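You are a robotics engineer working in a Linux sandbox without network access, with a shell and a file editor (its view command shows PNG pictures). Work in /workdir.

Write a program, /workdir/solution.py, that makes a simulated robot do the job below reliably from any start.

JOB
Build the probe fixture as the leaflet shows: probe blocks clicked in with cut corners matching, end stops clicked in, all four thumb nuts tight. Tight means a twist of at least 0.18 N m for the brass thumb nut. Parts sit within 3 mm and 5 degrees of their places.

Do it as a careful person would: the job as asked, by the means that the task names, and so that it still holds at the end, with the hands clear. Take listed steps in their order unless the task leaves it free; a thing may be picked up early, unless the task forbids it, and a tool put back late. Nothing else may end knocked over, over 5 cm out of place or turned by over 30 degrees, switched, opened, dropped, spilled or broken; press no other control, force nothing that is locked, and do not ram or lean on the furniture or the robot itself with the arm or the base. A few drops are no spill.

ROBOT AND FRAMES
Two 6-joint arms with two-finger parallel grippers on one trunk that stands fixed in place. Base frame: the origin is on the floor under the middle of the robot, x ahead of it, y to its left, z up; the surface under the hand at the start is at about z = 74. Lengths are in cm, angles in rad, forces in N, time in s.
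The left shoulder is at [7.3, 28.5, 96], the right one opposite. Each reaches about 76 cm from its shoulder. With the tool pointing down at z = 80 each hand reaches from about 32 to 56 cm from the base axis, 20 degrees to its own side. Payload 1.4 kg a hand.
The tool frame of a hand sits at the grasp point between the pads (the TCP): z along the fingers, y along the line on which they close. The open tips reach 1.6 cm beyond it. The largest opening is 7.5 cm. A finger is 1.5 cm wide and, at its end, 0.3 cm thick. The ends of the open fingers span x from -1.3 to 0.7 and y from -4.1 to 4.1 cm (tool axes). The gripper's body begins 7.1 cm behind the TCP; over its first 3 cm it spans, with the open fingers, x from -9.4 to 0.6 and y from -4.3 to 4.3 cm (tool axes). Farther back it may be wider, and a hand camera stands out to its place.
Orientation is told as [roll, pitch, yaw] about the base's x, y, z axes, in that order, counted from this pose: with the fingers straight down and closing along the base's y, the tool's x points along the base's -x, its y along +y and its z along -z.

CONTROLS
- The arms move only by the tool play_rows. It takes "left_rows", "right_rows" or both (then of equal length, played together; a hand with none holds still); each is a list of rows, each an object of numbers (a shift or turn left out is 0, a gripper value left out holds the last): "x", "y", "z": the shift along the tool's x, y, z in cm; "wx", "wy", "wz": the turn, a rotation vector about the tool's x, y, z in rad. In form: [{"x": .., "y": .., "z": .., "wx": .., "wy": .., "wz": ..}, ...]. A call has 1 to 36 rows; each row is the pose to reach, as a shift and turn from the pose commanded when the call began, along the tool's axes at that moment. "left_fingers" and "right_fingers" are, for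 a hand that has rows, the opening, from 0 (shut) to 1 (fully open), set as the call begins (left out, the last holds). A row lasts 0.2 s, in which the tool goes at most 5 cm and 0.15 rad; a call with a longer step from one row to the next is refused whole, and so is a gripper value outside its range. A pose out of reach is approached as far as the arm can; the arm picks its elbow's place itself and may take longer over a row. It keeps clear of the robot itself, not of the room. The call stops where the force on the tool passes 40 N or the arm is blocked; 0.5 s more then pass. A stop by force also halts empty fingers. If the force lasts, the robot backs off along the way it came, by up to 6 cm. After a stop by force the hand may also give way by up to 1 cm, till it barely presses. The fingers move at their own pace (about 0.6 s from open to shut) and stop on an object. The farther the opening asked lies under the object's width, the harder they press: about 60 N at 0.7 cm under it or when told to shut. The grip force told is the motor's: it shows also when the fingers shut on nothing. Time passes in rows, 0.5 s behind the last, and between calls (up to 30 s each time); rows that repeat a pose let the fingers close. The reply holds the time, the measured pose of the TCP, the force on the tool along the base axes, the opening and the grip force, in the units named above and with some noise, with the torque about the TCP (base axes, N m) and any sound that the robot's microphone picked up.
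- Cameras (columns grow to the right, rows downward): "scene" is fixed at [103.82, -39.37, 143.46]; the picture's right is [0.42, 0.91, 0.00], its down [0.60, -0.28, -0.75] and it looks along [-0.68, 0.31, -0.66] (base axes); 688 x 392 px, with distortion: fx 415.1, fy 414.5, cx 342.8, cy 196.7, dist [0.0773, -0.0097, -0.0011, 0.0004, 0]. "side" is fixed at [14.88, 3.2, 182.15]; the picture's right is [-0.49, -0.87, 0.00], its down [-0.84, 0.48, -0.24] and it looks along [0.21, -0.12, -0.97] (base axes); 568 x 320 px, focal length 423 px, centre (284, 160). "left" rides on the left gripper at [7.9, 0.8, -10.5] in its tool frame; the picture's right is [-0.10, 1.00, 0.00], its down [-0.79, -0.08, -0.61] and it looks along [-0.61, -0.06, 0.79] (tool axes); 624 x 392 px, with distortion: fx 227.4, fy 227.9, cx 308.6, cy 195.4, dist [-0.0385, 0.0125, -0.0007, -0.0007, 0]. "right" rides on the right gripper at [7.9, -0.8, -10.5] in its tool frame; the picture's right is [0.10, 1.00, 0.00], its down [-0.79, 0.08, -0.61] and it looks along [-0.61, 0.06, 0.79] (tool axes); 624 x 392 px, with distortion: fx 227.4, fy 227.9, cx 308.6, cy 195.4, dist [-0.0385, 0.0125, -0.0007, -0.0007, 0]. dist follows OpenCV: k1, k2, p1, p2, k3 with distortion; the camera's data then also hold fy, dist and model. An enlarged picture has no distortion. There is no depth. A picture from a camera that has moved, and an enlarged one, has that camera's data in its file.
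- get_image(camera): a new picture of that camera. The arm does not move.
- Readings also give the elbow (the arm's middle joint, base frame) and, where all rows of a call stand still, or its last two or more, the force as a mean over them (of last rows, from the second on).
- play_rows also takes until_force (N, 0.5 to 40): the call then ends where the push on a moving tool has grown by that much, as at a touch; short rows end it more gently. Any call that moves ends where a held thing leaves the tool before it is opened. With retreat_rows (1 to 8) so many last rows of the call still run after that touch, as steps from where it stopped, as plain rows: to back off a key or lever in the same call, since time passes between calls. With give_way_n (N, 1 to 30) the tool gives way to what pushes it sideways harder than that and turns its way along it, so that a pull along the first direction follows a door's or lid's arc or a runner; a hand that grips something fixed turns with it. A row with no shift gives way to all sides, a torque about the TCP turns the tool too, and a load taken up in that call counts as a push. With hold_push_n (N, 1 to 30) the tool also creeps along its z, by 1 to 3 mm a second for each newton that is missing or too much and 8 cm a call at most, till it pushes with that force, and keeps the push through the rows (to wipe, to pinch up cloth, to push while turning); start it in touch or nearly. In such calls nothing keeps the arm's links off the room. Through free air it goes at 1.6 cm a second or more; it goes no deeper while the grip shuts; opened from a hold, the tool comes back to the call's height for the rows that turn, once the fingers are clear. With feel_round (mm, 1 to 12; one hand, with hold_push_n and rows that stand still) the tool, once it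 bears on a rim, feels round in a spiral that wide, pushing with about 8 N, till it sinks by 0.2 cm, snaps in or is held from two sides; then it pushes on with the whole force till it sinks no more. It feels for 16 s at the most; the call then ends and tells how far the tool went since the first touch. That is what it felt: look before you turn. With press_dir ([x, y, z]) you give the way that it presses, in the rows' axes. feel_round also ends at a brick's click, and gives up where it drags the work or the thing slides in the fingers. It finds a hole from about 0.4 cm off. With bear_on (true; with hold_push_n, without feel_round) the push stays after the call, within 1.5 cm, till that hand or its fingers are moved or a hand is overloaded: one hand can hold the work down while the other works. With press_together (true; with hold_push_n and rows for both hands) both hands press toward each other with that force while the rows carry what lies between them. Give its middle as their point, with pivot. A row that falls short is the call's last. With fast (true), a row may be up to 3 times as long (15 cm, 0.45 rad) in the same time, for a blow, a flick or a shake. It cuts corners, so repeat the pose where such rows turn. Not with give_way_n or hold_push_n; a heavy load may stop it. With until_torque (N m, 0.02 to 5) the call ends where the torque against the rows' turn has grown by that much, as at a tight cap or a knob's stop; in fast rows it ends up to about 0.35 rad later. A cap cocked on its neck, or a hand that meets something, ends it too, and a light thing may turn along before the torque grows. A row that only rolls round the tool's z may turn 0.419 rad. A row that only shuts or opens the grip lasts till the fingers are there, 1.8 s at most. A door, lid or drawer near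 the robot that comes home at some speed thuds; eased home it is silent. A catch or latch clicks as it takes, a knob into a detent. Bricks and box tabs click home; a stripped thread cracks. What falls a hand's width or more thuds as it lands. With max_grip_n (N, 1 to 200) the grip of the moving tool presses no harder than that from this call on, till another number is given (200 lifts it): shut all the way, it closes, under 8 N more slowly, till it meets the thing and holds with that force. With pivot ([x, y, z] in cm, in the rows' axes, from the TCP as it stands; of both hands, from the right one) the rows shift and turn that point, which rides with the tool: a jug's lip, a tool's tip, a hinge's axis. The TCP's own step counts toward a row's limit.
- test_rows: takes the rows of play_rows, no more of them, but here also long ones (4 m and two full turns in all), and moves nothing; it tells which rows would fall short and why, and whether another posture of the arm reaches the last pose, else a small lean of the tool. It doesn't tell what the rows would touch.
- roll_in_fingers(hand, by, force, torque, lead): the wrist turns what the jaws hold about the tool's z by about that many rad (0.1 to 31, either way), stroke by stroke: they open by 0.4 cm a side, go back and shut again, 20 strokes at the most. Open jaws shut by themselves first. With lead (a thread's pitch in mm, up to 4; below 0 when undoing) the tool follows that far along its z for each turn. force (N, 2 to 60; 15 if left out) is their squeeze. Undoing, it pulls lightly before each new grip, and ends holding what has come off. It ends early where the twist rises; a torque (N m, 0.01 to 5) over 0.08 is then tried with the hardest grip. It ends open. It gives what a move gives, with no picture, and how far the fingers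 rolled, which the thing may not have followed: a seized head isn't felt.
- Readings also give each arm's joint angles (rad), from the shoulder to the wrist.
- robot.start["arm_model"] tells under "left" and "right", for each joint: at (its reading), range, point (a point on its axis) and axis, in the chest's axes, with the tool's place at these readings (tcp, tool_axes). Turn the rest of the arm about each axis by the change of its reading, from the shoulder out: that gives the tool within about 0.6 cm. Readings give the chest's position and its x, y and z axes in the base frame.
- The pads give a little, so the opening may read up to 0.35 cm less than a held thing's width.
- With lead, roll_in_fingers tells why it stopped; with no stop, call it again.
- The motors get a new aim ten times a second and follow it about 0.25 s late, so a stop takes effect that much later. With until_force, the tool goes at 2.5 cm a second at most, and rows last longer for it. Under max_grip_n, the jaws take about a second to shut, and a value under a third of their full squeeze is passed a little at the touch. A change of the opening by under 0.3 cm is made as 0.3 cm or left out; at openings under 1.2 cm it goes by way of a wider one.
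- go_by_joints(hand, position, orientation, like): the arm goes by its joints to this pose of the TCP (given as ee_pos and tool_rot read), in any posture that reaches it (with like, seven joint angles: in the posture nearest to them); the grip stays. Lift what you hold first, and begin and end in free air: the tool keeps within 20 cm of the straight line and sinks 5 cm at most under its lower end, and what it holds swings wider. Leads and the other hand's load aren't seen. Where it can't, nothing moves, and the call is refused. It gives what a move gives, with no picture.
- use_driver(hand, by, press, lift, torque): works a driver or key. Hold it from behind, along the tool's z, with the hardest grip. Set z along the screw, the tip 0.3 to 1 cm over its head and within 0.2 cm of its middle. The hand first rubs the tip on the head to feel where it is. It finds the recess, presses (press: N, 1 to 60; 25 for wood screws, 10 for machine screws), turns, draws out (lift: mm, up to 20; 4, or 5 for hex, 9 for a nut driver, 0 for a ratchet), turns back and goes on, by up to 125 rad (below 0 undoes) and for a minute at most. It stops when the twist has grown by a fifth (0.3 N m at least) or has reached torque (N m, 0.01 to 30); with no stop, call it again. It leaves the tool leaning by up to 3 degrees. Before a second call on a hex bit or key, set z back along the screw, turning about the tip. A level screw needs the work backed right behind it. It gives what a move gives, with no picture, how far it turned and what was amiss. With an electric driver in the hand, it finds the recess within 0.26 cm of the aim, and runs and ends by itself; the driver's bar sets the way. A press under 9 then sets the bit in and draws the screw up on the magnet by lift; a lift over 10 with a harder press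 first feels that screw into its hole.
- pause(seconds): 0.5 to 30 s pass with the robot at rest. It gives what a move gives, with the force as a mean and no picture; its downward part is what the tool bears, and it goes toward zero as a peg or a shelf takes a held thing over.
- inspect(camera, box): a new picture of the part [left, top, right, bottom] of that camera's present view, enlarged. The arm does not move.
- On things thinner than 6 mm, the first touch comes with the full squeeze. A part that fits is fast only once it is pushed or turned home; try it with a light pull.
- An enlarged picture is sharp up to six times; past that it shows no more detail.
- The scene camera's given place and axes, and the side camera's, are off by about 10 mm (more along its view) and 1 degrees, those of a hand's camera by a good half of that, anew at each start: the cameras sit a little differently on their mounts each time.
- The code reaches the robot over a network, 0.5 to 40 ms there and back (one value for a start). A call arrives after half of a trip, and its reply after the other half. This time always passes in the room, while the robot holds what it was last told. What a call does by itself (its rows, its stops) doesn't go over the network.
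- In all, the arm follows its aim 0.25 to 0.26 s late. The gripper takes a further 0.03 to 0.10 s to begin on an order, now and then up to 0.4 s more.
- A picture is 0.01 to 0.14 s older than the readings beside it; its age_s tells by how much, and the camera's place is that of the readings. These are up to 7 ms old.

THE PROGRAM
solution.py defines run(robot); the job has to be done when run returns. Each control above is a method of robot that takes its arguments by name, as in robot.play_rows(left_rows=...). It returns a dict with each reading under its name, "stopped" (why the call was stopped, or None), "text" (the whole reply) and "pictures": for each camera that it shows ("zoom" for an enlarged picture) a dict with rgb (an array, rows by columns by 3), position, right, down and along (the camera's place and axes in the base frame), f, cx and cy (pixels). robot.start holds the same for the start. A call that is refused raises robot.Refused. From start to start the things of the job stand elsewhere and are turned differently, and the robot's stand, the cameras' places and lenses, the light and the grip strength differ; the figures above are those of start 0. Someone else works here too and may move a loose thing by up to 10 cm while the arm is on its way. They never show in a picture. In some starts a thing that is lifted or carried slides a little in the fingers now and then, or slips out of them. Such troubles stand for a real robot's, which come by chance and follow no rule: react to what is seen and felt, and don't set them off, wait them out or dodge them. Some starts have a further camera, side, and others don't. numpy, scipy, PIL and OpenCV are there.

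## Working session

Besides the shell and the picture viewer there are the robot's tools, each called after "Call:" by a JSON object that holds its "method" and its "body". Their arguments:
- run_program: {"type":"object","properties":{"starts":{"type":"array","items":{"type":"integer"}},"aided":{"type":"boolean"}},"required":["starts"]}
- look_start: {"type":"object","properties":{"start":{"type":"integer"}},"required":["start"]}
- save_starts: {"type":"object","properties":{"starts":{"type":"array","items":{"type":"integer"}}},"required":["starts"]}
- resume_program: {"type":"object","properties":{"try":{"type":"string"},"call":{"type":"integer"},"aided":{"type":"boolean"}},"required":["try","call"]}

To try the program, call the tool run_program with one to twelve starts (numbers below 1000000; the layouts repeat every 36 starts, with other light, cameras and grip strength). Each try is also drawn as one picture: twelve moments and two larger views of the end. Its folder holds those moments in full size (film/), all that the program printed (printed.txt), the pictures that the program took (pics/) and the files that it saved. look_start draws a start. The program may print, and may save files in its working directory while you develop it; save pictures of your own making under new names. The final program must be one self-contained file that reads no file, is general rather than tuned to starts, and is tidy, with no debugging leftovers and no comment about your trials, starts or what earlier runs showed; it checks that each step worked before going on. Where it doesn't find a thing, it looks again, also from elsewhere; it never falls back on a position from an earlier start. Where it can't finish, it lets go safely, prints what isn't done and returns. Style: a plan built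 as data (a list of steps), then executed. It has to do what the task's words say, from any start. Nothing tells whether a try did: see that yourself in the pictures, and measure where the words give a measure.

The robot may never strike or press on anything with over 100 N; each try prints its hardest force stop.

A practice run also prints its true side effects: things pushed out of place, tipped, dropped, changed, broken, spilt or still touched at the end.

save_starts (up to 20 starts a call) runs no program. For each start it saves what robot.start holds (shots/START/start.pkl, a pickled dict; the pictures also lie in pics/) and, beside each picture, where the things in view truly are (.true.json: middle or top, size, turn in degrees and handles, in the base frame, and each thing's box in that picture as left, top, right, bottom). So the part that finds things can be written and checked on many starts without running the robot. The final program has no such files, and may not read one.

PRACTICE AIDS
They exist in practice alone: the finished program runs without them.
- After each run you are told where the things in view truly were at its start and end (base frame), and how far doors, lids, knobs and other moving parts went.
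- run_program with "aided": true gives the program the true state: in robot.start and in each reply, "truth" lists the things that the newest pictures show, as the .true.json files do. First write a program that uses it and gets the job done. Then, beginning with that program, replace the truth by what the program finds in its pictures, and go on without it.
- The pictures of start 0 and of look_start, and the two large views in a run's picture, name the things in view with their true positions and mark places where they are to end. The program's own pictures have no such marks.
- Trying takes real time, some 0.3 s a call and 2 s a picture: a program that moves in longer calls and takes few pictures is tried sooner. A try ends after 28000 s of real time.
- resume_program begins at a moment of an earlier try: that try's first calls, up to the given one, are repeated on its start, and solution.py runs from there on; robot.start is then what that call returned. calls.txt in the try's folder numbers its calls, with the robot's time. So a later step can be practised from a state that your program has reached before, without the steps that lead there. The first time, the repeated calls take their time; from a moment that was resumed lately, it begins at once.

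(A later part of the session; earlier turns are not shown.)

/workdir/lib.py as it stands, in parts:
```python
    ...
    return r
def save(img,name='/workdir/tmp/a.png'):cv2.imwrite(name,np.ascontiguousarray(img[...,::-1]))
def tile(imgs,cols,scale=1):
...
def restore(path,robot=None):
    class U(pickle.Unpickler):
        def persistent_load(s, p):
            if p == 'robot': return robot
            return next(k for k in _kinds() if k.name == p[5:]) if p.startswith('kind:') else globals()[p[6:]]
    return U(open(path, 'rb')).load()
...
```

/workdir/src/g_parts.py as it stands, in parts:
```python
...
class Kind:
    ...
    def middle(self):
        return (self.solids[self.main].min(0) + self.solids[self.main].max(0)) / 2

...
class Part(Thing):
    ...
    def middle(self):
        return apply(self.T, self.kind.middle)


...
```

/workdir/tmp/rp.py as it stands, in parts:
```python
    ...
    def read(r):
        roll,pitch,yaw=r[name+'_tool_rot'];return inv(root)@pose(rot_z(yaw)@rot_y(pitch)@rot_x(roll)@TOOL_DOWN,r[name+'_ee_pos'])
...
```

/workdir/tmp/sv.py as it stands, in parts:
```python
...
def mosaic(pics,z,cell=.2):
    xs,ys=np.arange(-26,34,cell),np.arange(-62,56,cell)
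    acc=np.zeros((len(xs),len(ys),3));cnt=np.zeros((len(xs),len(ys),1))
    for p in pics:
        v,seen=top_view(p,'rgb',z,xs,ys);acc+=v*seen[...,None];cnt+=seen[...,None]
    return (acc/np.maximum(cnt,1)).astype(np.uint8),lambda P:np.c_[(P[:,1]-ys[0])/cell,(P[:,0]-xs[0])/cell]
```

```bash
cd /workdir && cat src/j_skills.py src/k_plan.py; cat exp/dev.py exp/dev2.py exp/full.py exp/stop.py; cat exp/p2.py
```

```text
# ---------------------------------------------------------------- taking, carrying and fitting parts

PECKS = 0.13 * np.array([(0, 0), (0, 0), (1, 0), (-1, 0), (0, 1), (0, -1), (1.3, 1.3), (-1.3, -1.3), (1.3, -1.3), (-1.3, 1.3)])
THREAD_PITCH, THREAD_LENGTH = 0.125, 0.8
TIGHT_TWIST = 0.28      # N m, with a margin over what the job asks for


def squeezed(kind, hand):
    """A part's pose in the tool's frame once the pads have lined it up."""
    middle, across = apply(hand, kind.middle), hand[1, :3]
    face = unit(across * [1, 1, 0]) if kind.round and abs(across[2]) < 0.7 else np.round(across / np.abs(across).max() * 0.5001)
    R = turn_between(hand[:3, :3] @ face, [0, 1, 0]) @ hand[:3, :3]
    return pose(R, middle * [1, 0, 1] - R @ kind.middle)


def check_hold(cell, arm, slide):
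    """Makes sure that the arm still has its part, and sees how it sits in the fingers."""
    part = arm.held
    part.T = arm.tool @ arm.hand
    R = np.kron(np.eye(2), arm.hand[:3, :3])
    prior = R.T @ np.diag(1 / np.square([slide, 0.04, slide, 0.01, 0.3 * slide, 0.01])) @ R
    if arm.width < 0.5:
        arm.held = None
        cell.lose(part)
    if not cell.see(arm, part, prior, 2.5 * slide):
        raise Trouble(f"the {part.name} doesn't sit in the fingers as it should")
    arm.hand = inv(arm.tool) @ part.T


def pick(cell, part, move):
    arm, kind = move.arm, part.kind
    log("pick", part.name, arm.name, f"cost {move.cost:.1f} open {move.opening:.1f} lean {math.degrees(math.acos(-(move.start @ move.hold)[2, 2])):.0f}", "rest", None if move.rest is None else six(move.rest))
    cell.go(arm, shift(z=HOVER) @ move.start @ move.hold, move.opening)
    cell.sight(arm)
    part.T, part.sure = move.start, False
    if not cell.see(arm, part, prior_of(part.T, 0.5, 0.2, 0.01, 0.04), 1.2):
        if kind is PLATES:
            cell.lose(part)
        raise Trouble(f"the {part.name} doesn't lie as it did")
    if norm(part.middle - apply(move.start, kind.middle)) > 0.9:
        raise Trouble(f"the {part.name} has been moved")
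    T = part.T @ move.hold
    cell.mishaps.append((arm, T))
    arm.follow(arm.line(shift(z=2.0) @ T), 0.6)
    arm.settle(shift(z=2.0) @ T, 0.15, PAD, 2)
    arm.follow(arm.line(T), 0.4)
    log("down", arm.miss(T, PAD))
    if arm.miss(T, PAD)[0][2] > 0.7:
        raise Trouble(f"the fingers didn't get down round the {part.name}")
    arm.settle(T, 0.15, PAD, 2)
    hand = inv(arm.tool) @ part.T
    arm.grip(0, max_grip_n=kind.grip)
    log("gripped", arm.width, move.width, arm.miss(T, PAD))
    if not -0.45 < arm.width - move.width < 0.25:
        arm.grip(move.opening)
        raise Trouble(f"the fingers didn't close on the {part.name} properly")
    hand[:3, 3] = (hand[:3, 3] + (inv(arm.tool) @ part.T)[:3, 3]) / 2
    arm.held, arm.hand = part, squeezed(kind, hand)
    cell.forget_views()
    cell.hints = [part.middle]
    arm.rise(HOVER, 0.4)
    log("lifted", (inverse(arm.aim, arm.side) - arm.q) / DEG, arm.force)
    check_hold(cell, arm, 0.3)
    cell.mishaps.pop()


def let_go(arm, room):
    """Opens the fingers by so much and lifts the hand clear."""
    arm.held.T, arm.held = arm.tool @ arm.hand, None
    arm.grip(arm.width + room)
    arm.rise(HOVER + 0.5, 0.5)


def put_down(cell, arm, rest):
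    """Rests the part on the table."""
    part, kind = arm.held, arm.held.kind
    cell.go(arm, shift(z=HOVER) @ rest @ inv(arm.hand))
    cell.sight(arm)
    if arm.width < 0.5:
        check_hold(cell, arm, 0.3)
    arm.follow(arm.line(shift(z=-0.25) @ rest @ inv(arm.hand)), 0.35)
    arm.push(0.5)
    let_go(arm, WIDE)
    settled = levelled(rest, resting_side(rest)[0])
    part.T, part.sure = rested(kind, settled[:3, :3], part.middle * [1, 1, 0]), False


def set_aside(cell, arm):
    """Rests the part wherever and however that is easiest."""
    kind = arm.held.kind
    sides = [np.eye(3)] + [R(k * math.pi / 2) for R in (rot_x, rot_y) for k in (1, -1) if kind is not PLATES]
    turns = np.array(ALL_ROUND) @ np.array(sides + [(arm.tool @ arm.hand)[:3, :3]])[:, None]
    rests = rested(kind, turns[:, None], cell.free_spots(arm.held)[:, None])
    tools = rests @ inv(arm.hand)
    costs = reach_costs(arm, tools) + 20 * ramp(clearance([], tools, 2.0), 0.2, -1.0) + 2 * (np.arange(len(turns)) > 0)[:, None, None]
    if not np.isfinite(costs).any():
        raise Trouble(f"there is no place to put the {kind.name} down")
    put_down(cell, arm, rests[np.unravel_index(costs.argmin(), costs.shape)])


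def fetch(cell, kind, goal, sweep):
    """Brings a loose part of a kind into a hand, held so that it can go to the goal.  Returns the arm."""
    def shun(arm, tools):
        return sum(3 * bump(tools[..., :3, 3], T[:3, 3], 1.5) * ramp(np.einsum("...ij,ij", tools[..., :3, :3], T[:3, :3]), 2.6, 3)
                   for who, T in cell.mishaps if who is arm) + np.zeros(tools.shape[:-2])

    parts = sorted(cell.loose(kind), key=lambda part: (part.failures, not part.sure, norm(part.middle - goal[:3, 3])))
    for part in parts:
        part.failures += 1
        for _ in range(5):
            cell.examine(part)
            move = plan_move(cell.arms, part, kind.copies(goal)[:24], sweep, cell.things,
                             [] if kind is PLATES else cell.free_spots(part), shun)
            if not np.isfinite(move.cost):
                log("no grasp", part.name, part.middle)
                break
            pick(cell, part, move)
            if move.rest is None:
                return move.arm
            put_down(cell, move.arm, move.rest)
    raise Trouble(f"no way was found to take a {kind.name} to its place")


def choose_goal(cell, arm, goal):
    """The best of the poses that leave the held part as it is at the goal, and the room to open the fingers there."""
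    kind = arm.held.kind
    goals = kind.copies(goal)
    tools = goals @ inv(arm.hand)
    gaps = np.array([clearance(cell.others(arm.held), tools, round(arm.width + more, 1), cap=0.4) for more in (0.1, NARROW, WIDE)])
    costs = reach_costs(arm, tools, 0.015) + 10 * ramp(gaps[1], 0.4, -0.6) + 0.2 * np.nan_to_num(np.abs(arm.joints(tools) - arm.q).max(-1))
    best = costs.argmin()
    log("goal", round(costs[best], 1), gaps[:, best], f"lean {math.degrees(math.acos(-tools[best, 2, 2])):.0f} slack {arm.slack(arm.joints(tools[best])):.2f}")
    if not np.isfinite(costs[best]) or gaps[0, best] < -0.25:
        raise Trouble(f"the {kind.name} can't be fitted the way it is held")
    return goals[best], WIDE if gaps[2, best] > 0.3 else NARROW if gaps[1, best] > 0.05 else 0.45


def offset(arm, goal):
    """The held part's shift from the goal."""
    return (arm.tool @ arm.hand)[:3, 3] - goal[:3, 3]


def touch_down(cell, arm, goal, mouth, nudge, force):
    """Lines the held part up just over the mouth of its place, so high above the goal, and lowers it onto that."""
    for height in (mouth + 1.2, mouth + 0.35):
        if offset(arm, goal)[2] > height - 0.5 or height < mouth + 0.5:
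            arm.follow(arm.line(shift(*nudge, height) @ goal @ inv(arm.hand)), 0.5)
    cell.sight(arm)
    check_hold(cell, arm, 0.12)
    arm.settle(shift(*nudge, mouth + 0.3) @ goal @ inv(arm.hand), 0.06, arm.hand[:3, 3], 6)
    log("above", six(inv(goal) @ arm.tool @ arm.hand) * [10, 10, 10, 57, 57, 57], offset(arm, goal) * 10)
    arm.follow(arm.line(shift(*nudge, mouth - 0.45) @ goal @ inv(arm.hand)), 0.25)
    arm.push(force)
    log("touched", six(inv(goal) @ arm.tool @ arm.hand) * [10, 10, 10, 57, 57, 57], offset(arm, goal) * 10)


def carry(cell, arm, goal, mouth):
    """Takes the held part to high over the goal and looks at both."""
    cell.go(arm, shift(z=max(HOVER, mouth + 1.5)) @ goal @ inv(arm.hand))
    cell.sight(arm)
    check_hold(cell, arm, 0.3)


def enter(cell, arm, goal, mouth, depth, force):
    """Feeds the held part into the mouth of its place.  Returns whether it went in by that depth."""
    for nudge in PECKS:
        touch_down(cell, arm, goal, mouth, nudge, force)
        if offset(arm, goal)[2] < mouth - depth:
            return True
        arm.push(0)
        arm.rise(0.6, 0.3)
    return False


def holds_fast(arm):
    """Whether what the fingers hold resists a light pull."""
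    start = arm.tool
    arm.rise(0.9, 0.3)
    risen = arm.tool[2, 3] - start[2, 3]
    log("pull", round(risen, 2))
    if risen < 0.4:
        arm.push(0)
    return risen < 0.4


def confirm(cell, arm, part, goal, across, upward):
    """Looks whether a part that has been let go sits at the goal, and if so takes it as fitted."""
    part.T, part.sure = goal, False
    cell.sight(arm)
    found = cell.see(arm, part, prior_of(goal, 0.3, 0.25, 0.03, 0.05), 0.6)
    away = part.T[:3, 3] - goal[:3, 3]
    if not found or norm(away[:2]) > across or abs(away[2]) > upward or tilt_of(inv(goal) @ part.T) > 5 * DEG:
        raise Trouble(f"the {part.name} doesn't sit in its place")
    part.fixed, cell.hints = True, []


def click_in(cell, kind, goal):
    """Sets a block or an end stop into its socket and presses it home."""
    arm = fetch(cell, kind, goal, 0)
    part, mouth = arm.held, 0.6
    goal, room = choose_goal(cell, arm, goal)
    carry(cell, arm, goal, mouth)
    heard = arm.heard
    if not enter(cell, arm, goal, mouth, 0.2, 3.5):
        if kind in BLOCKS:
            arm.hand = arm.hand @ pose(rot_z(math.pi))
        raise Trouble(f"the {kind.name} doesn't go into its socket")
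    for force in (7, 12, 17, 22, 27, 31, 35):
        if arm.heard > heard or arm.push(force):
            break
        log("press", force, offset(arm, goal) * 10, arm.force, arm.heard - heard)
    arm.push(1.5)
    arm.push(0)
    if arm.heard == heard and not holds_fast(arm):
        raise Trouble(f"the {kind.name} didn't click in")
    let_go(arm, room)
    confirm(cell, arm, part, goal, 0.3, 0.35)
    part.T, part.marks = goal, [(BLOCK[1], kind.colour, {})] * (kind in BLOCKS)


def slip_over(cell, kind, goal):
    """Lowers a spring over its post, or the plate over all four."""
    arm = fetch(cell, kind, goal, 0)
    part, mouth = arm.held, POST_TOP - goal[2, 3]
    goal, room = choose_goal(cell, arm, goal)
    carry(cell, arm, goal, mouth)
    if not enter(cell, arm, goal, mouth, 0.35, 1.5 + kind.weight):
        raise Trouble(f"the {kind.name} doesn't go over the posts")
    for _ in range(3):
        arm.follow(arm.line(goal @ inv(arm.hand)), 0.4)
        arm.push(1.5 + kind.weight)
        log("lowered", offset(arm, goal) * 10)
        if offset(arm, goal)[2] < 0.35:
            break
    let_go(arm, room)
    confirm(cell, arm, part, goal, 0.35, 0.5 if kind is SPRINGS else 0.3)
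    if kind is SPRINGS:
        part.T = goal


def widest_arc(cell, arm, nut, holds, place):
    """The hold that lets the arm turn a nut the farthest in one stroke, and the nut's poses along that stroke."""
    poses = pose(rot_z(-np.arange(48) * 7.5 * DEG), place)
    tools = poses @ holds[:, None]
    good = (arm.slack(arm.joints(tools)) > 0.08) & (arm.slack(arm.joints(shift(z=HOVER) @ tools)) > 0.02)
    if good.any():
        good[good] = clearance(cell.others(nut), tools[good], 3.8, cap=0.5) > 0.3
    runs = np.cumprod([np.roll(good, -k, 1) for k in range(36)], 0).sum(0)
    worth = runs * (1 - 0.8 * np.arccos(np.clip(-tools[..., 2, 2], -1, 1)) ** 2)
    k, first = np.unravel_index(worth.argmax(), worth.shape)
    return holds[k], poses[(first + np.arange(runs[k, first])) % len(poses)]


def start_nut(cell, goal):
    """Sets a nut on its post and turns it till the thread has caught.  Returns the nut."""
    arm = fetch(cell, NUTS, goal, 5)
    nut, mouth = arm.held, THREAD_LENGTH + 0.1
    _, poses = widest_arc(cell, arm, nut, inv(arm.hand)[None], goal[:3, 3])
    log("arc", len(poses))
    if len(poses) < 6:
        raise Trouble("the nut can't be turned the way it is held")
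    poses = poses[max(len(poses) - 20, 0) // 2:][:20]
    carry(cell, arm, poses[0], mouth)
    for nudge in PECKS:
        touch_down(cell, arm, poses[0], mouth, nudge, 2.5)
        height = offset(arm, goal)[2]
        arm.follow(arm.joints(shift(z=height) @ poses @ inv(arm.hand)), push=2.5)
        log("first stroke", offset(arm, goal) * 10)
        arm.push(0)
        if holds_fast(arm):
            let_go(arm, NARROW + 0.5)
            nut.T = shift(z=THREAD_LENGTH - 0.05) @ goal
            return nut
        arm.follow(arm.joints(shift(z=mouth + 0.8) @ poses[::-1] @ inv(arm.hand)))
    raise Trouble("the nut doesn't catch on its thread")


def run_down(cell, nut, goal):
    """Turns a nut that sits on its thread, stroke by stroke, till the twist shows that it is tight."""
    holds = Holds.of(NUTS)
    holds = holds.tools[np.abs(holds.pitches) < 50 * DEG, 0]
    options = [(arm, *widest_arc(cell, arm, nut, holds, goal[:3, 3])) for arm in cell.arms]
    arm, hold, poses = max(options, key=lambda option: len(option[2]) * (1.4 if option[0] in cell.out else 1))
    if len(poses) < 6:
        raise Trouble("the nut can't be reached for turning")
    log("run down", arm.name, len(poses), f"lean {math.degrees(math.acos(-hold[2, 2])):.0f}")
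    opening, advance = 3.8, THREAD_PITCH * (len(poses) - 1) / len(PITCHES)
    cell.go(arm, shift(z=HOVER) @ poses[0] @ hold, opening)
    cell.sight(arm)
    if not cell.see(arm, nut, prior_of(nut.T, 0.1, 0.3, 0.03, 0.01), 0.6) or norm((nut.T - goal)[:2, 3]) > 0.3:
        raise Trouble("the nut is not on its post")
    height = np.clip(nut.T[2, 3] - goal[2, 3], 0, THREAD_LENGTH)
    arm.follow(arm.line(shift(z=height) @ poses[0] @ hold), 0.5)
    for stroke in range(int((height + 0.35) / advance) + 2):
        way = arm.joints(shift(z=height) @ poses @ hold)
        if stroke:
            arm.follow(way[::-1])
        arm.settle(shift(z=height) @ poses[0] @ hold, 0.15, PAD, 1)
        arm.grip(0, max_grip_n=NUTS.grip)
        if arm.width < 2.0:
            raise Trouble("the nut is not on its post")
        arm.push(0)
        stopped = arm.follow(way, until_torque=TIGHT_TWIST)
        log("stroke", stroke, round(height, 2), stopped, arm.miss(shift(z=height) @ poses[-1] @ hold, PAD), (inverse(arm.aim, arm.side) - arm.q) / DEG, arm.reply[arm.name + "_wrist_torque"])
        height = max(height - advance, 0)
        arm.grip(opening)
        if stopped:
            arm.rise(HOVER)
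            confirm(cell, arm, nut, goal, 0.3, 0.2)
            return
    raise Trouble("the nut doesn't get tight")


def screw_on(cell, kind, goal):
    """Starts a nut on its post, unless one is there already, and tightens it."""
    started = [nut for nut in cell.parts(kind) if norm((nut.T - goal)[:2, 3]) < 0.3 and nut.T[2, 2] > 0.98 and nut.T[2, 3] < POST_TOP]
    nut = started[0] if started else start_nut(cell, goal)
    run_down(cell, nut, goal)
    nut.T = goal


# ---------------------------------------------------------------- the plan

@dataclass
class Step:
    task: str
    skill: callable
    kind: Kind
    carrier: str        # the thing that takes the part
    place: tuple        # the part's place on it


SIDES = {(True, True): "far left", (True, False): "far right", (False, True): "near left", (False, False): "near right"}


def corner(at):
    return SIDES[at[0] > 0, at[1] > 0]


PLAN = ([Step(f"click in the {kind.name}", click_in, kind, "base", (*at, BOARD_TOP + 0.1)) for kind, at in zip(BLOCKS, SOCKETS)]
        + [Step(f"put a spring on the {corner(at)} post", slip_over, SPRINGS, "base", (*at, BOARD_TOP)) for at in POSTS]
        + [Step("lay the floating plate on the springs", slip_over, PLATES, "base", (0, 0, BOARD_TOP + 2.6))]
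        + [Step(f"tighten a thumb nut on the {corner(at)} post", screw_on, NUTS, "base", (*at, BOARD_TOP + 2.6 + PLATE_TOP))
           for at in POSTS]
        + [Step(f"click in end stop {k + 1}", click_in, STOPS, PLATES.name, (*at, PLATE_TOP + 0.1)) for k, at in enumerate(POCKETS)])
ATTEMPTS = 8


def clear_hands(cell):
    """Lifts the working hand away and puts down what it holds."""
    for arm in list(cell.out):
        arm.push(0)
        if not arm.held and arm.reply[arm.name + "_gripper_force"] > 3:
            arm.grip(arm.width + NARROW)
        arm.rise(max(POST_TOP + 2 - arm.tool[2, 3], 1.5), 0.5)
        if arm.held:
            set_aside(cell, arm)


def carry_out(cell, step):
    """Tries a step till it has worked.  Returns what stood in its way if it never did."""
    trouble = None
    for _ in range(ATTEMPTS):
        try:
            if trouble:
                clear_hands(cell)
            step.skill(cell, step.kind, cell.named(step.carrier).T @ shift(*step.place))
            return None
        except (Trouble, cell.arms[0].robot.Refused) as error:
            log("TROUBLE", step.task, "-", error)
            trouble = error
    return trouble


def withdraw(cell):
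    """Leaves both hands empty and clear of the work."""
    for action in (lambda: clear_hands(cell), lambda: [cell.park(arm) for arm in list(cell.out)]):
        try:
            action()
        except (Trouble, cell.arms[0].robot.Refused) as error:
            print("While withdrawing:", error)


def run(robot):
    cell, left = Cell(robot), list(PLAN)
    try:
        cell.survey()
        checkpoint(cell, 0)
        while left:
            trouble = carry_out(cell, left[0])
            if trouble:
                raise trouble
            log("DONE", left[0].task)
            left.pop(0)
            checkpoint(cell, len(PLAN) - len(left))
    except (Trouble, robot.Refused) as error:
        print(f"Gave up: {error}. Not done: " + "; ".join(step.task for step in left) + ".")
    else:
        print("The probe fixture is built.")
    withdraw(cell)


import pickle, time, os, sys, traceback
np.set_printoptions(precision=2, suppress=True, linewidth=200)
_LOG = open('log.txt', 'a', buffering=1)
class Rec:
    """records calls for offline replay"""
    def __init__(s, robot):
        s._r = robot; s.start = robot.start; s.Refused = robot.Refused; s.n = 0; s.t = robot.start.get('t', 0)
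        s._f = open('rec.pkl', 'wb'); s._dump(('start', {}, robot.start)); s.npic = 0
    def _dump(s, item):
        name, kw, r = item
        if isinstance(r, dict):
            r = dict(r); r['pictures'] = {k: {**v, 'rgb': cv2.imencode('.png', v['rgb'])[1]} for k, v in (r.get('pictures') or {}).items()}
        pickle.dump((name, kw, r), s._f); s._f.flush()
    def __getattr__(s, name):
        def call(**kw):
            s.n += 1
            try: r = getattr(s._r, name)(**kw)
            except s.Refused as e:
                s._dump((name, kw, str(e))); raise
            s._dump((name, kw, r)); s.t = r.get('t', s.t)
            return r
        return call
_ROBOT = [None]
def log(*a):
    r = _ROBOT[0]
    print(f'[{r.n} {r.t:.0f}s]' if r else '', *a, file=_LOG)
def dev(robot):
    _ROBOT[0] = robot if 'npic' in vars(robot) else Rec(robot)
    return _ROBOT[0]
def keep(name, obj):
    pickle.dump(obj, open(name + '.pkl', 'wb'))
def packpic(p, **kw):
    return dict(rgb=p.rgb, f=p.f, cx=p.centre[0] + .5, cy=p.centre[1] + .5, T=p.T, **kw)
def _kinds(): return BLOCKS + [SPRINGS, NUTS, STOPS]
def snap(state, tag):
    class P(pickle.Pickler):
        def persistent_id(s, o):
            if isinstance(o, Rec): return 'robot'
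            if isinstance(o, Kind): return 'kind:' + o.name
            if isinstance(o, type) and globals().get(o.__name__) is o: return 'class:' + o.__name__
    P(open(f'snap_{tag}.pkl', 'wb')).dump(state)
    log('SNAP', tag, 'call', _ROBOT[0].n)
def restore(robot, path):
    class U(pickle.Unpickler):
        def persistent_load(s, p):
            if p == 'robot': return robot
            return next(k for k in _kinds() if k.name == p[5:]) if p.startswith('kind:') else globals()[p[6:]]
    return U(open('/workdir/runs/' + path, 'rb')).load()

def _kinds(): return BLOCKS + [SPRINGS, NUTS, STOPS, PLATES]
_NP = [0]
def pics_out(pics, tag, solids=()):
    if not _ROBOT[0]: return
    for pic in pics:
        im = pic.rgb.copy()
        for so in solids:
            so = so[pic.depth(so) > 1]
            if len(so) > 2: cv2.polylines(im, [cv2.convexHull((np.clip(pic.project(so), -3000, 3000) * 16).astype(np.int32))], True, (255, 0, 255), 1, cv2.LINE_AA, 4)
        t = f'{_ROBOT[0].n} {tag}'
        cv2.putText(im, t, (4, 16), 0, .45, (0, 0, 0), 3); cv2.putText(im, t, (4, 16), 0, .45, (255, 255, 0), 1)
        _NP[0] += 1; cv2.imwrite(f'v{_ROBOT[0].n:04d}_{_NP[0]:04d}.jpg', im[..., ::-1])
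def checkpoint(cell, k):
    for p in cell.wides + cell.views: p.channels = {}
    snap(cell, str(k))
    log('CPU', round(time.process_time()), 'wall', round(time.time() - _T0))
    if k >= STOP_AT: raise SystemExit0()
class SystemExit0(Exception): pass
_T0 = time.time()
STOP_AT = 99

_run0 = run
def run(robot):
    robot = dev(robot)
    try: _run0(robot)
    except SystemExit0: pass
    except Exception: print(traceback.format_exc()[-1200:]); log(traceback.format_exc())
STOP_AT = 99
ATTEMPTS = 2

def run(robot):
    robot = dev(robot)
    a=Arm(robot,'right',np.eye(4));l=Arm(robot,'left',np.eye(4))
    l.follow([l.joints(pose(TOOL_DOWN,[28,45,100]))])
    rng=np.random.default_rng(int(robot.start['left_ee_pos'][0]*100));out=[]
    def rnd():
        while True:
            T=pose(tool_turn(rng.uniform(-.3,1.5),rng.uniform(0,.7)),[rng.uniform(38,56),rng.uniform(-25,10),rng.uniform(87,89)])
            if .35>a.slack(a.joints(T))>.1 and a.slack(a.joints(shift(z=4.5)@T))>.05:return T
    def plain(T,z0,z1,n,hold=0):
        a.play(forward(a.joints(np.array([shift(z=z)@T for z in list(np.linspace(z0,z1,n+1)[1:])+[z1]*hold])),1)[0])
    for i in range(7):
        T=rnd();a.follow([a.joints(shift(z=4.5)@T)])
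        for mode in (0,1,2,1,2,0):
            a.follow([a.joints(shift(*rng.normal(0,.5,2),4)@T)]);e=[]
            err=lambda z:e.append(a.miss(shift(z=z)@T,PAD)[0]*10)
            if mode==0:
                a.follow(a.line(shift(z=.6)@T),.5);err(.6);a.settle(shift(z=.6)@T,.06,PAD,4);err(.6);a.follow(a.line(T),.25);err(0)
            else:
                a.follow(a.line(shift(z=2)@T),.5);n=5 if mode==1 else 12
                plain(T,2,1.2,n);err(1.2);plain(T,1.2,.6,n);err(.6);plain(T,.6,0,n);err(0)
            out.append((i,mode,a.q,np.array(e)));log(i,mode,round(a.q[2],2),np.array(e).ravel())
    keep('out',out)
```

```bash
cd /workdir && grep -E "see|gripped|pick|touched|CPU" runs/024_start18/log.txt | cut -c1-150 | sed -n 1,100p | grep -v touched | head -75
```

```text
[83 132s] CPU 21 wall 194
[96 160s] pick green probe block right cost 1.8 open 4.4 lean 23 rest None
[99 164s] see green probe block [-0.8  -0.41  2.21  0.09  0.49 -0.13] m 0.85 n 116 fill 0.91
[106 170s] gripped 2.55 2.6 (array([-0.1 , -0.03, -0.03]), np.float64(0.005500402432187798))
[108 172s] see green probe block [-0.22  0.58  0.14  0.82  0.54 -0.41] m 0.61 n 47 fill 0.80
[111 178s] see green probe block [-0.06 -0.76  0.36 -0.89  0.47 -0.14] m 0.66 n 57 fill 0.82
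[115 180s] see green probe block [ 0.07 -0.44  0.3   0.07  0.35 -0.15] m 0.66 n 54 fill 0.81
[133 196s] see green probe block [ 0.05 -0.51  1.06  0.58  0.07  0.07] m 1.00 n 116 fill 0.89
[133 196s] CPU 24 wall 301
[139 202s] pick blue probe block right cost 3.2 open 4.4 lean 30 rest None
[142 207s] see blue probe block [ 0.31 -0.15  1.93  0.27  0.07 -0.3 ] m 0.97 n 112 fill 0.87
[147 212s] gripped 2.5 2.6 (array([-0.01,  0.03, -0.09]), np.float64(0.0060237511936649685))
[149 214s] see blue probe block [-0.27 -0.11 -0.91  0.55  0.17 -0.02] m 0.64 n 55 fill 0.82
[152 218s] see blue probe block [-0.1   0.79 -0.34  0.3  -0.01 -0.12] m 0.60 n 53 fill 0.69
[156 220s] see blue probe block [ 0.19 -0.54  0.33 -0.8  -0.06 -0.01] m 0.81 n 22 fill 0.47
[171 245s] pick blue probe block left cost 8.3 open 4.4 lean 52 rest [-15.09  47.15   0.19   0.13   0.03   0.52]
[175 257s] see blue probe block [ 0.18 -0.42 -0.61  0.21  0.37 -0.03] m 0.98 n 113 fill 0.88
[180 263s] gripped 2.5 2.6 (array([ 0.15,  0.19, -0.17]), np.float64(0.009576408552374686))
[182 265s] see blue probe block [ 0.19 -0.21 -0.4   0.01  0.06  0.19] m 0.90 n 43 fill 0.71
[195 288s] pick blue probe block left cost 0.5 open 4.4 lean 0 rest None
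[198 292s] see blue probe block [-0.18  0.56  1.05 -0.19  0.12  0.29] m 0.91 n 116 fill 0.94
[201 295s] gripped 2.52 2.6 (array([-0.1 ,  0.01, -0.08]), np.float64(0.005851226613600692))
[203 297s] see blue probe block [ 0.2   1.44 -0.01  0.65 -0.1   0.05] m 0.89 n 73 fill 0.89
[206 302s] see blue probe block [-0.01  0.46 -0.18  2.42 -0.14  0.16] m 0.76 n 63 fill 0.87
[210 305s] see blue probe block [-0.08 -0.34  0.43 -0.47 -0.06  0.01] m 0.73 n 55 fill 0.88
[226 320s] see blue probe block [-0.01 -0.36  1.53 -0.84 -0.04 -0.02] m 0.91 n 106 fill 0.90
[226 320s] CPU 34 wall 524
[233 333s] pick yellow probe block left cost 0.5 open 4.4 lean 0 rest None
[236 341s] see yellow probe block [-0.33 -1.04  0.2   0.02 -0.01 -0.1 ] m 0.90 n 115 fill 0.98
[240 345s] gripped 2.5 2.6 (array([0.02, 0.06, 0.02]), np.float64(0.0074079435911077705))
[242 347s] see yellow probe block [-0.25 -1.99 -0.77 -1.17  0.09  0.29] m 0.80 n 67 fill 0.89
[245 354s] see yellow probe block [ 0.15  0.7   0.71  0.88 -0.08 -0.19] m 0.78 n 66 fill 0.99
[249 356s] see yellow probe block [ 0.06  0.31  0.34  0.3  -0.07  0.03] m 0.79 n 67 fill 1.00
[268 373s] see yellow probe block [-0.04  0.54  0.31  0.42 -0.33 -0.18] m 0.91 n 105 fill 1.00
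[268 373s] CPU 37 wall 619
[268 373s] pick red probe block right cost 5.8 open 4.4 lean 45 rest None
[272 385s] see red probe block [-0.15  0.66  2.35  0.38  0.11 -0.06] m 0.93 n 107 fill 0.86
[277 390s] gripped 2.5 2.6 (array([0.08, 0.06, 0.19]), np.float64(0.0056027777972870885))
[279 392s] see red probe block [-0.26  0.75  0.31  0.48 -0.17 -0.31] m 0.74 n 66 fill 0.89
[282 396s] see red probe block [ 0.07 -0.09  0.03  0.16 -0.15 -0.29] m 0.74 n 66 fill 0.88
[286 399s] see red probe block [-0.13  0.    0.04 -0.03  0.01 -0.01] m 0.70 n 14 fill 0.55
[305 416s] see red probe block [ 0.12  0.09  0.31  0.34 -0.1  -0.2 ] m 0.74 n 40 fill 0.64
[305 416s] CPU 39 wall 697
[305 416s] pick spring left cost 0.7 open 3.2 lean 7 rest None
[309 435s] see spring [-0.63 -1.61 -0.71  0.09 -0.14 -0.11] m 0.49 n 35 fill 0.89
[314 441s] gripped 1.32 1.4 (array([ 0.1 ,  0.03, -0.12]), np.float64(0.007850216809970044))
[316 443s] see spring [ 1.42 -0.25  0.55 -0.07 -4.66  0.  ] m 0.67 n 12 fill 0.95
[320 452s] see spring [ 0.56 -0.01  0.04  0.05 -1.08 -0.  ] m 0.59 n 10 fill 0.95
[324 455s] see spring [ 0.11  0.04 -0.04  0.1  -0.33 -0.  ] m 0.62 n 10 fill 0.92
[338 466s] see spring [-0.28 -0.01  0.03  0.05  0.47 -0.  ] m 0.59 n 10 fill 0.95
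[351 475s] see spring [ 0.24 -0.01 -0.    0.05 -0.45 -0.  ] m 0.53 n 9 fill 0.93
[359 481s] see spring [-0.13 -0.    0.01  0.06  0.15 -0.  ] m 0.53 n 9 fill 0.93
[369 489s] see spring [ 0.27  0.08 -0.04  0.11 -0.53  0.  ] m 0.53 n 9 fill 0.95
[379 496s] see spring [ 0.58  0.03 -0.1   0.07 -1.26  0.01] m 0.82 n 14 fill 0.93
[392 506s] see spring [ 0.23 -0.11 -0.01  0.01 -0.7   0.  ] m 1.00 n 16 fill 0.96
[406 518s] see spring [-2.33  1.59  0.17  0.5  -0.65 -0.  ] m 0.43 n 28 fill 0.56
[406 518s] CPU 49 wall 923
[412 525s] pick spring left cost 2.3 open 3.2 lean 36 rest None
[415 536s] see spring [ 5.05 -1.68 -4.04 -0.09 -0.06 -0.06] m 0.07 n 5 fill 0.61
[423 544s] pick spring left cost 0.7 open 3.2 lean 7 rest None
[426 560s] see spring [-2.62 -0.4   0.15 -0.16  0.02 -0.14] m 0.46 n 33 fill 0.83
[431 566s] gripped 1.35 1.4 (array([-0.08,  0.09, -0.23]), np.float64(0.007604490821816279))
[433 568s] see spring [ 2.54 -0.22  0.12 -0.17 -7.28  0.01] m 0.84 n 16 fill 0.97
[436 571s] see spring [-0.46  0.07 -0.13  0.16  1.19 -0.01] m 0.58 n 11 fill 0.98
[440 573s] see spring [ 0.03  0.06 -0.04 -0.03  0.13 -0.  ] m 0.65 n 13 fill 0.97
[454 585s] see spring [-1.67  1.16 -2.2   0.14 -0.07  0.04] m 0.75 n 36 fill 0.91
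[454 585s] CPU 66 wall 1038
[461 599s] pick spring right cost 2.9 open 3.2 lean 34 rest None
[464 614s] see spring [ 9.97  0.76  1.68 -0.48 -0.04  0.37] m 0.75 n 51 fill 0.96
```

```bash
cd /workdir && for s in 0 18; do echo start $s; grep -E "identify spring|heat spring" runs/024_start$s/log.txt | cut -c1-150; done; grep -h "identify spring" runs/023_start*/log.txt runs/022*/log.txt | cut -c1-140 | head -50; cat tmp/sv.py
```

```text
start 0
[71 102s] heat spring 0.62 [ 17.2 -26.8   1.2]
[71 102s] identify spring 1 [ 17.64 -26.51   0.83] up [-0.  0.  1.] yaw 2 m 0.76 fill 0.93 score 6.6 gap -0.47
[71 102s] heat spring 0.57 [-10.4 -45.2   1.2]
[71 102s] identify spring 2 [-10.27 -45.05   1.22] up [-0. -0.  1.] yaw 3 m 0.70 fill 0.90 score 7.6 gap -0.08
[71 102s] heat spring 0.55 [-15.2  -5.2   1.2]
[71 102s] identify spring 2 [-15.39  -4.98   1.02] up [0.01 0.04 1.  ] yaw -1 m 0.61 fill 0.86 score 6.6 gap -0.31
[71 102s] heat spring 0.5 [ -7.2 -11.6   1.2]
[71 102s] identify spring 1 [ -7.01 -11.68   1.31] up [ 0.  1. -0.] yaw 90 m 0.38 fill 0.73 score 3.5 gap -0.52
start 18
[71 104s] heat spring 0.63 [-15.2 -10.4   1.2]
[71 104s] identify spring 1 [-15.22  -9.96   1.24] up [-0.  1.  0.] yaw 25 m 0.59 fill 0.86 score 5.2 gap 0.54
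[71 104s] heat spring 0.61 [-11.2   9.2   1.2]
[71 104s] identify spring 2 [-11.17   9.18   1.15] up [ 0. -0.  1.] yaw 1 m 0.69 fill 0.94 score 8.4 gap -0.15
[71 104s] heat spring 0.61 [  5.2 -43.2   1.2]
[71 104s] identify spring 2 [  5.99 -44.34  -0.03] up [ 0.  1. -0.] yaw 42 m 0.30 fill 0.76 score 4.0 gap -0.73
[71 104s] heat spring 0.56 [ 15.6 -11.2   1.2]
[77 126s] identify spring 2 [ 15.91 -13.17  -1.38] up [-0.  1. -0.] yaw 5 m 0.25 fill 0.40 score -3.2 gap -2.08
[77 126s] heat spring 0.55 [ 11.2 -10.4   1.2]
[83 132s] identify spring 2 [12.05 -8.59  2.87] up [0.58 0.56 0.59] yaw 0 m 0.03 fill 0.31 score -4.1 gap 1.54
[83 132s] heat spring 0.52 [ 11.2 -13.2   1.2]
[83 132s] identify spring 1 [ 11.58 -12.21   1.39] up [ 0.  1. -0.] yaw 3 m 0.31 fill 0.70 score 2.6 gap 0.69
[412 525s] identify spring 2 [ 14.05 -12.19   1.41] up [0.55 0.63 0.55] yaw -120 m 0.35 fill 0.69 score 4.1 gap 0.12
[423 544s] identify spring 2 [-15.16 -10.34   1.13] up [ 0. -0.  1.] yaw 0 m 0.41 fill 0.76 score 5.6 gap -0.18
[461 599s] identify spring 2 [  5.27 -43.15   0.74] up [-0.03 -0.06  1.  ] yaw -1 m 0.62 fill 0.89 score 6.0 gap -0.60
[472 623s] identify spring 2 [ 14.25 -12.1    1.06] up [0.58 0.57 0.58] yaw -75 m 0.03 fill 0.32 score -0.3 gap -0.26
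exec(open('/workdir/lib.py').read())
import time
STARTS=[7,21,16,22,10,26,35,4,25]
def load(s,quiet=True):
    global log
    d=glob.glob(f'/workdir/runs/02[23]_start{s}')[0]
    cell,views,truth=restore(d+'/snap_survey.pkl')
    arms={a.name:a for a in cell.arms}
    out=[];_l=log
    if quiet: log=lambda *a:None
    for name,q,w,n in views:
        w,n=unpack(w),unpack(n);a=arms[name];rel=inv(w.T)@n.T
        w.T=a.model.tool(q)@a.model.eye
        fit=locate(a,q,w,[cell.base],[cell.base])
        out.append([a,q,w,n,rel,fit])
    for a,q,w,n,rel,fit in out:
        if fit is None:w.T=a.model.tool(q)@a.model.eye
        n.T=w.T@rel
    log=_l
    M=arms['right'].model.mount@inv(arms['right'].root)
    return cell,[o[2] for o in out],[o[3] for o in out],[(t['name'],apply(M,np.array(t['centre'],float))) for t in truth]
def mosaic(pics,z,cell=.2):
    xs,ys=np.arange(-26,34,cell),np.arange(-62,56,cell)
    acc=np.zeros((len(xs),len(ys),3));cnt=np.zeros((len(xs),len(ys),1))
    for p in pics:
        v,seen=top_view(p,'rgb',z,xs,ys);acc+=v*seen[...,None];cnt+=seen[...,None]
    return (acc/np.maximum(cnt,1)).astype(np.uint8),lambda P:np.c_[(P[:,1]-ys[0])/cell,(P[:,0]-xs[0])/cell]
```

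```bash
cd /workdir && cat lib.py && cat > tmp/m1.py <<'E'
exec(open('/workdir/tmp/sv.py').read())
ims=[]
for s in (0,18):
    cell=restore(f'/workdir/runs/024_start{s}/snap_0.pkl')
    im,f=mosaic(cell.views,1.0,.14)
    im=np.ascontiguousarray(im)
    for t in cell.things:
        if isinstance(t,Part):
            u=f(t.middle[None])[0];cv2.putText(im,t.name[:5],(int(u[0])+8,int(u[1])-8),0,.45,(255,0,255),1)
    ims.append(im)
cv2.imwrite('/workdir/tmp/a.png',np.vstack(ims)[...,::-1])
E
rm -f tmp/a.png; OMP_NUM_THREADS=1 python3 tmp/m1.py
```

```text
"""offline helpers: exec(open('lib.py').read())"""
import glob,pickle,sys,os,json
for _f in sorted(glob.glob('/workdir/src/[a-z]_*.py')):exec(compile(open(_f).read(),_f,'exec'))
np.set_printoptions(precision=2,suppress=True,linewidth=200)
def log(*a):print(*a)
def records(d):
    f=open(d+'/rec.pkl','rb')
    while True:
        try:n,kw,r=pickle.load(f)
        except Exception:return
        yield n,kw,r
def decode(r):
    if isinstance(r,dict):r={**r,'pictures':{k:{**v,'rgb':cv2.imdecode(v['rgb'],1)} for k,v in r['pictures'].items()}}
    return r
def save(img,name='/workdir/tmp/a.png'):cv2.imwrite(name,np.ascontiguousarray(img[...,::-1]))
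def tile(imgs,cols,scale=1):
    imgs=[cv2.resize(i,None,fx=scale,fy=scale,interpolation=cv2.INTER_AREA if scale<1 else cv2.INTER_CUBIC) for i in imgs]
    h=max(i.shape[0] for i in imgs);w=max(i.shape[1] for i in imgs)
    out=np.zeros((h*((len(imgs)+cols-1)//cols),w*cols,3),np.uint8)
    for k,i in enumerate(imgs):out[k//cols*h:k//cols*h+i.shape[0],k%cols*w:k%cols*w+i.shape[1]]=i
    return out
def draw(img,pic,solids,col=(255,0,255),s=1):
    for so in solids:
        uv=(np.clip(pic.project(so),-3000,3000)+.5)*s-.5
        cv2.polylines(img,[cv2.convexHull((uv*16).astype(np.int32))],True,col,1,cv2.LINE_AA,4)
    return img
def label(img,t):
    cv2.putText(img,str(t),(4,16),0,.5,(0,0,0),3);cv2.putText(img,str(t),(4,16),0,.5,(255,255,0),1);return img
def unpack(d):return Picture(d,d['T'])
def tri(obs):
    A=np.zeros((3,3));b=np.zeros(3);L=[]
    for p,uv in obs:
        d=unit(p.rays(uv));P=np.eye(3)-np.outer(d,d);A+=P;b+=P@p.T[:3,3];L.append((P,p.T[:3,3]))
    X=np.linalg.solve(A,b);return X,round(max(norm(P@(X-o)) for P,o in L),3)
def solve_dims(obs,g0):
    """obs: list of (picture, [(expr, uv)])"""
    from scipy.optimize import least_squares
    names=list(g0);x0=list(g0.values())
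    for p,o in obs:
        X=np.array([eval(a,dict(g0)) for a,b in o],float);U=np.array([(np.array(b)-p.centre)/p.f for a,b in o])
        ok,r,t=cv2.solvePnP(X,U,np.eye(3),None,flags=cv2.SOLVEPNP_SQPNP);x0+=[*t.ravel(),*r.ravel()]
    def res(x):
        g=dict(zip(names,x));out=[]
        for k,(p,o) in enumerate(obs):
            c=apply(motion(x[len(names)+6*k:][:6]),[eval(a,g) for a,b in o]);out.append((c[:,:2]/c[:,2:]*p.f+p.centre-[b for a,b in o]).ravel())
        return np.concatenate(out)
    s=least_squares(res,x0,loss='soft_l1');print({n:round(float(v),2) for n,v in zip(names,s.x)},res(s.x).std().round(2))
def _kinds(): return BLOCKS + [SPRINGS, NUTS, STOPS]
def restore(path,robot=None):
    class U(pickle.Unpickler):
        def persistent_load(s, p):
            if p == 'robot': return robot
            return next(k for k in _kinds() if k.name == p[5:]) if p.startswith('kind:') else globals()[p[6:]]
    return U(open(path, 'rb')).load()
def unpack(d):
    p=Picture(d,d['T'])
    if 'hidden' in d:p.hidden=d['hidden']
    return p
def _kinds(): return BLOCKS + [SPRINGS, NUTS, STOPS, PLATES]
def pics_out(*a,**k):pass
```

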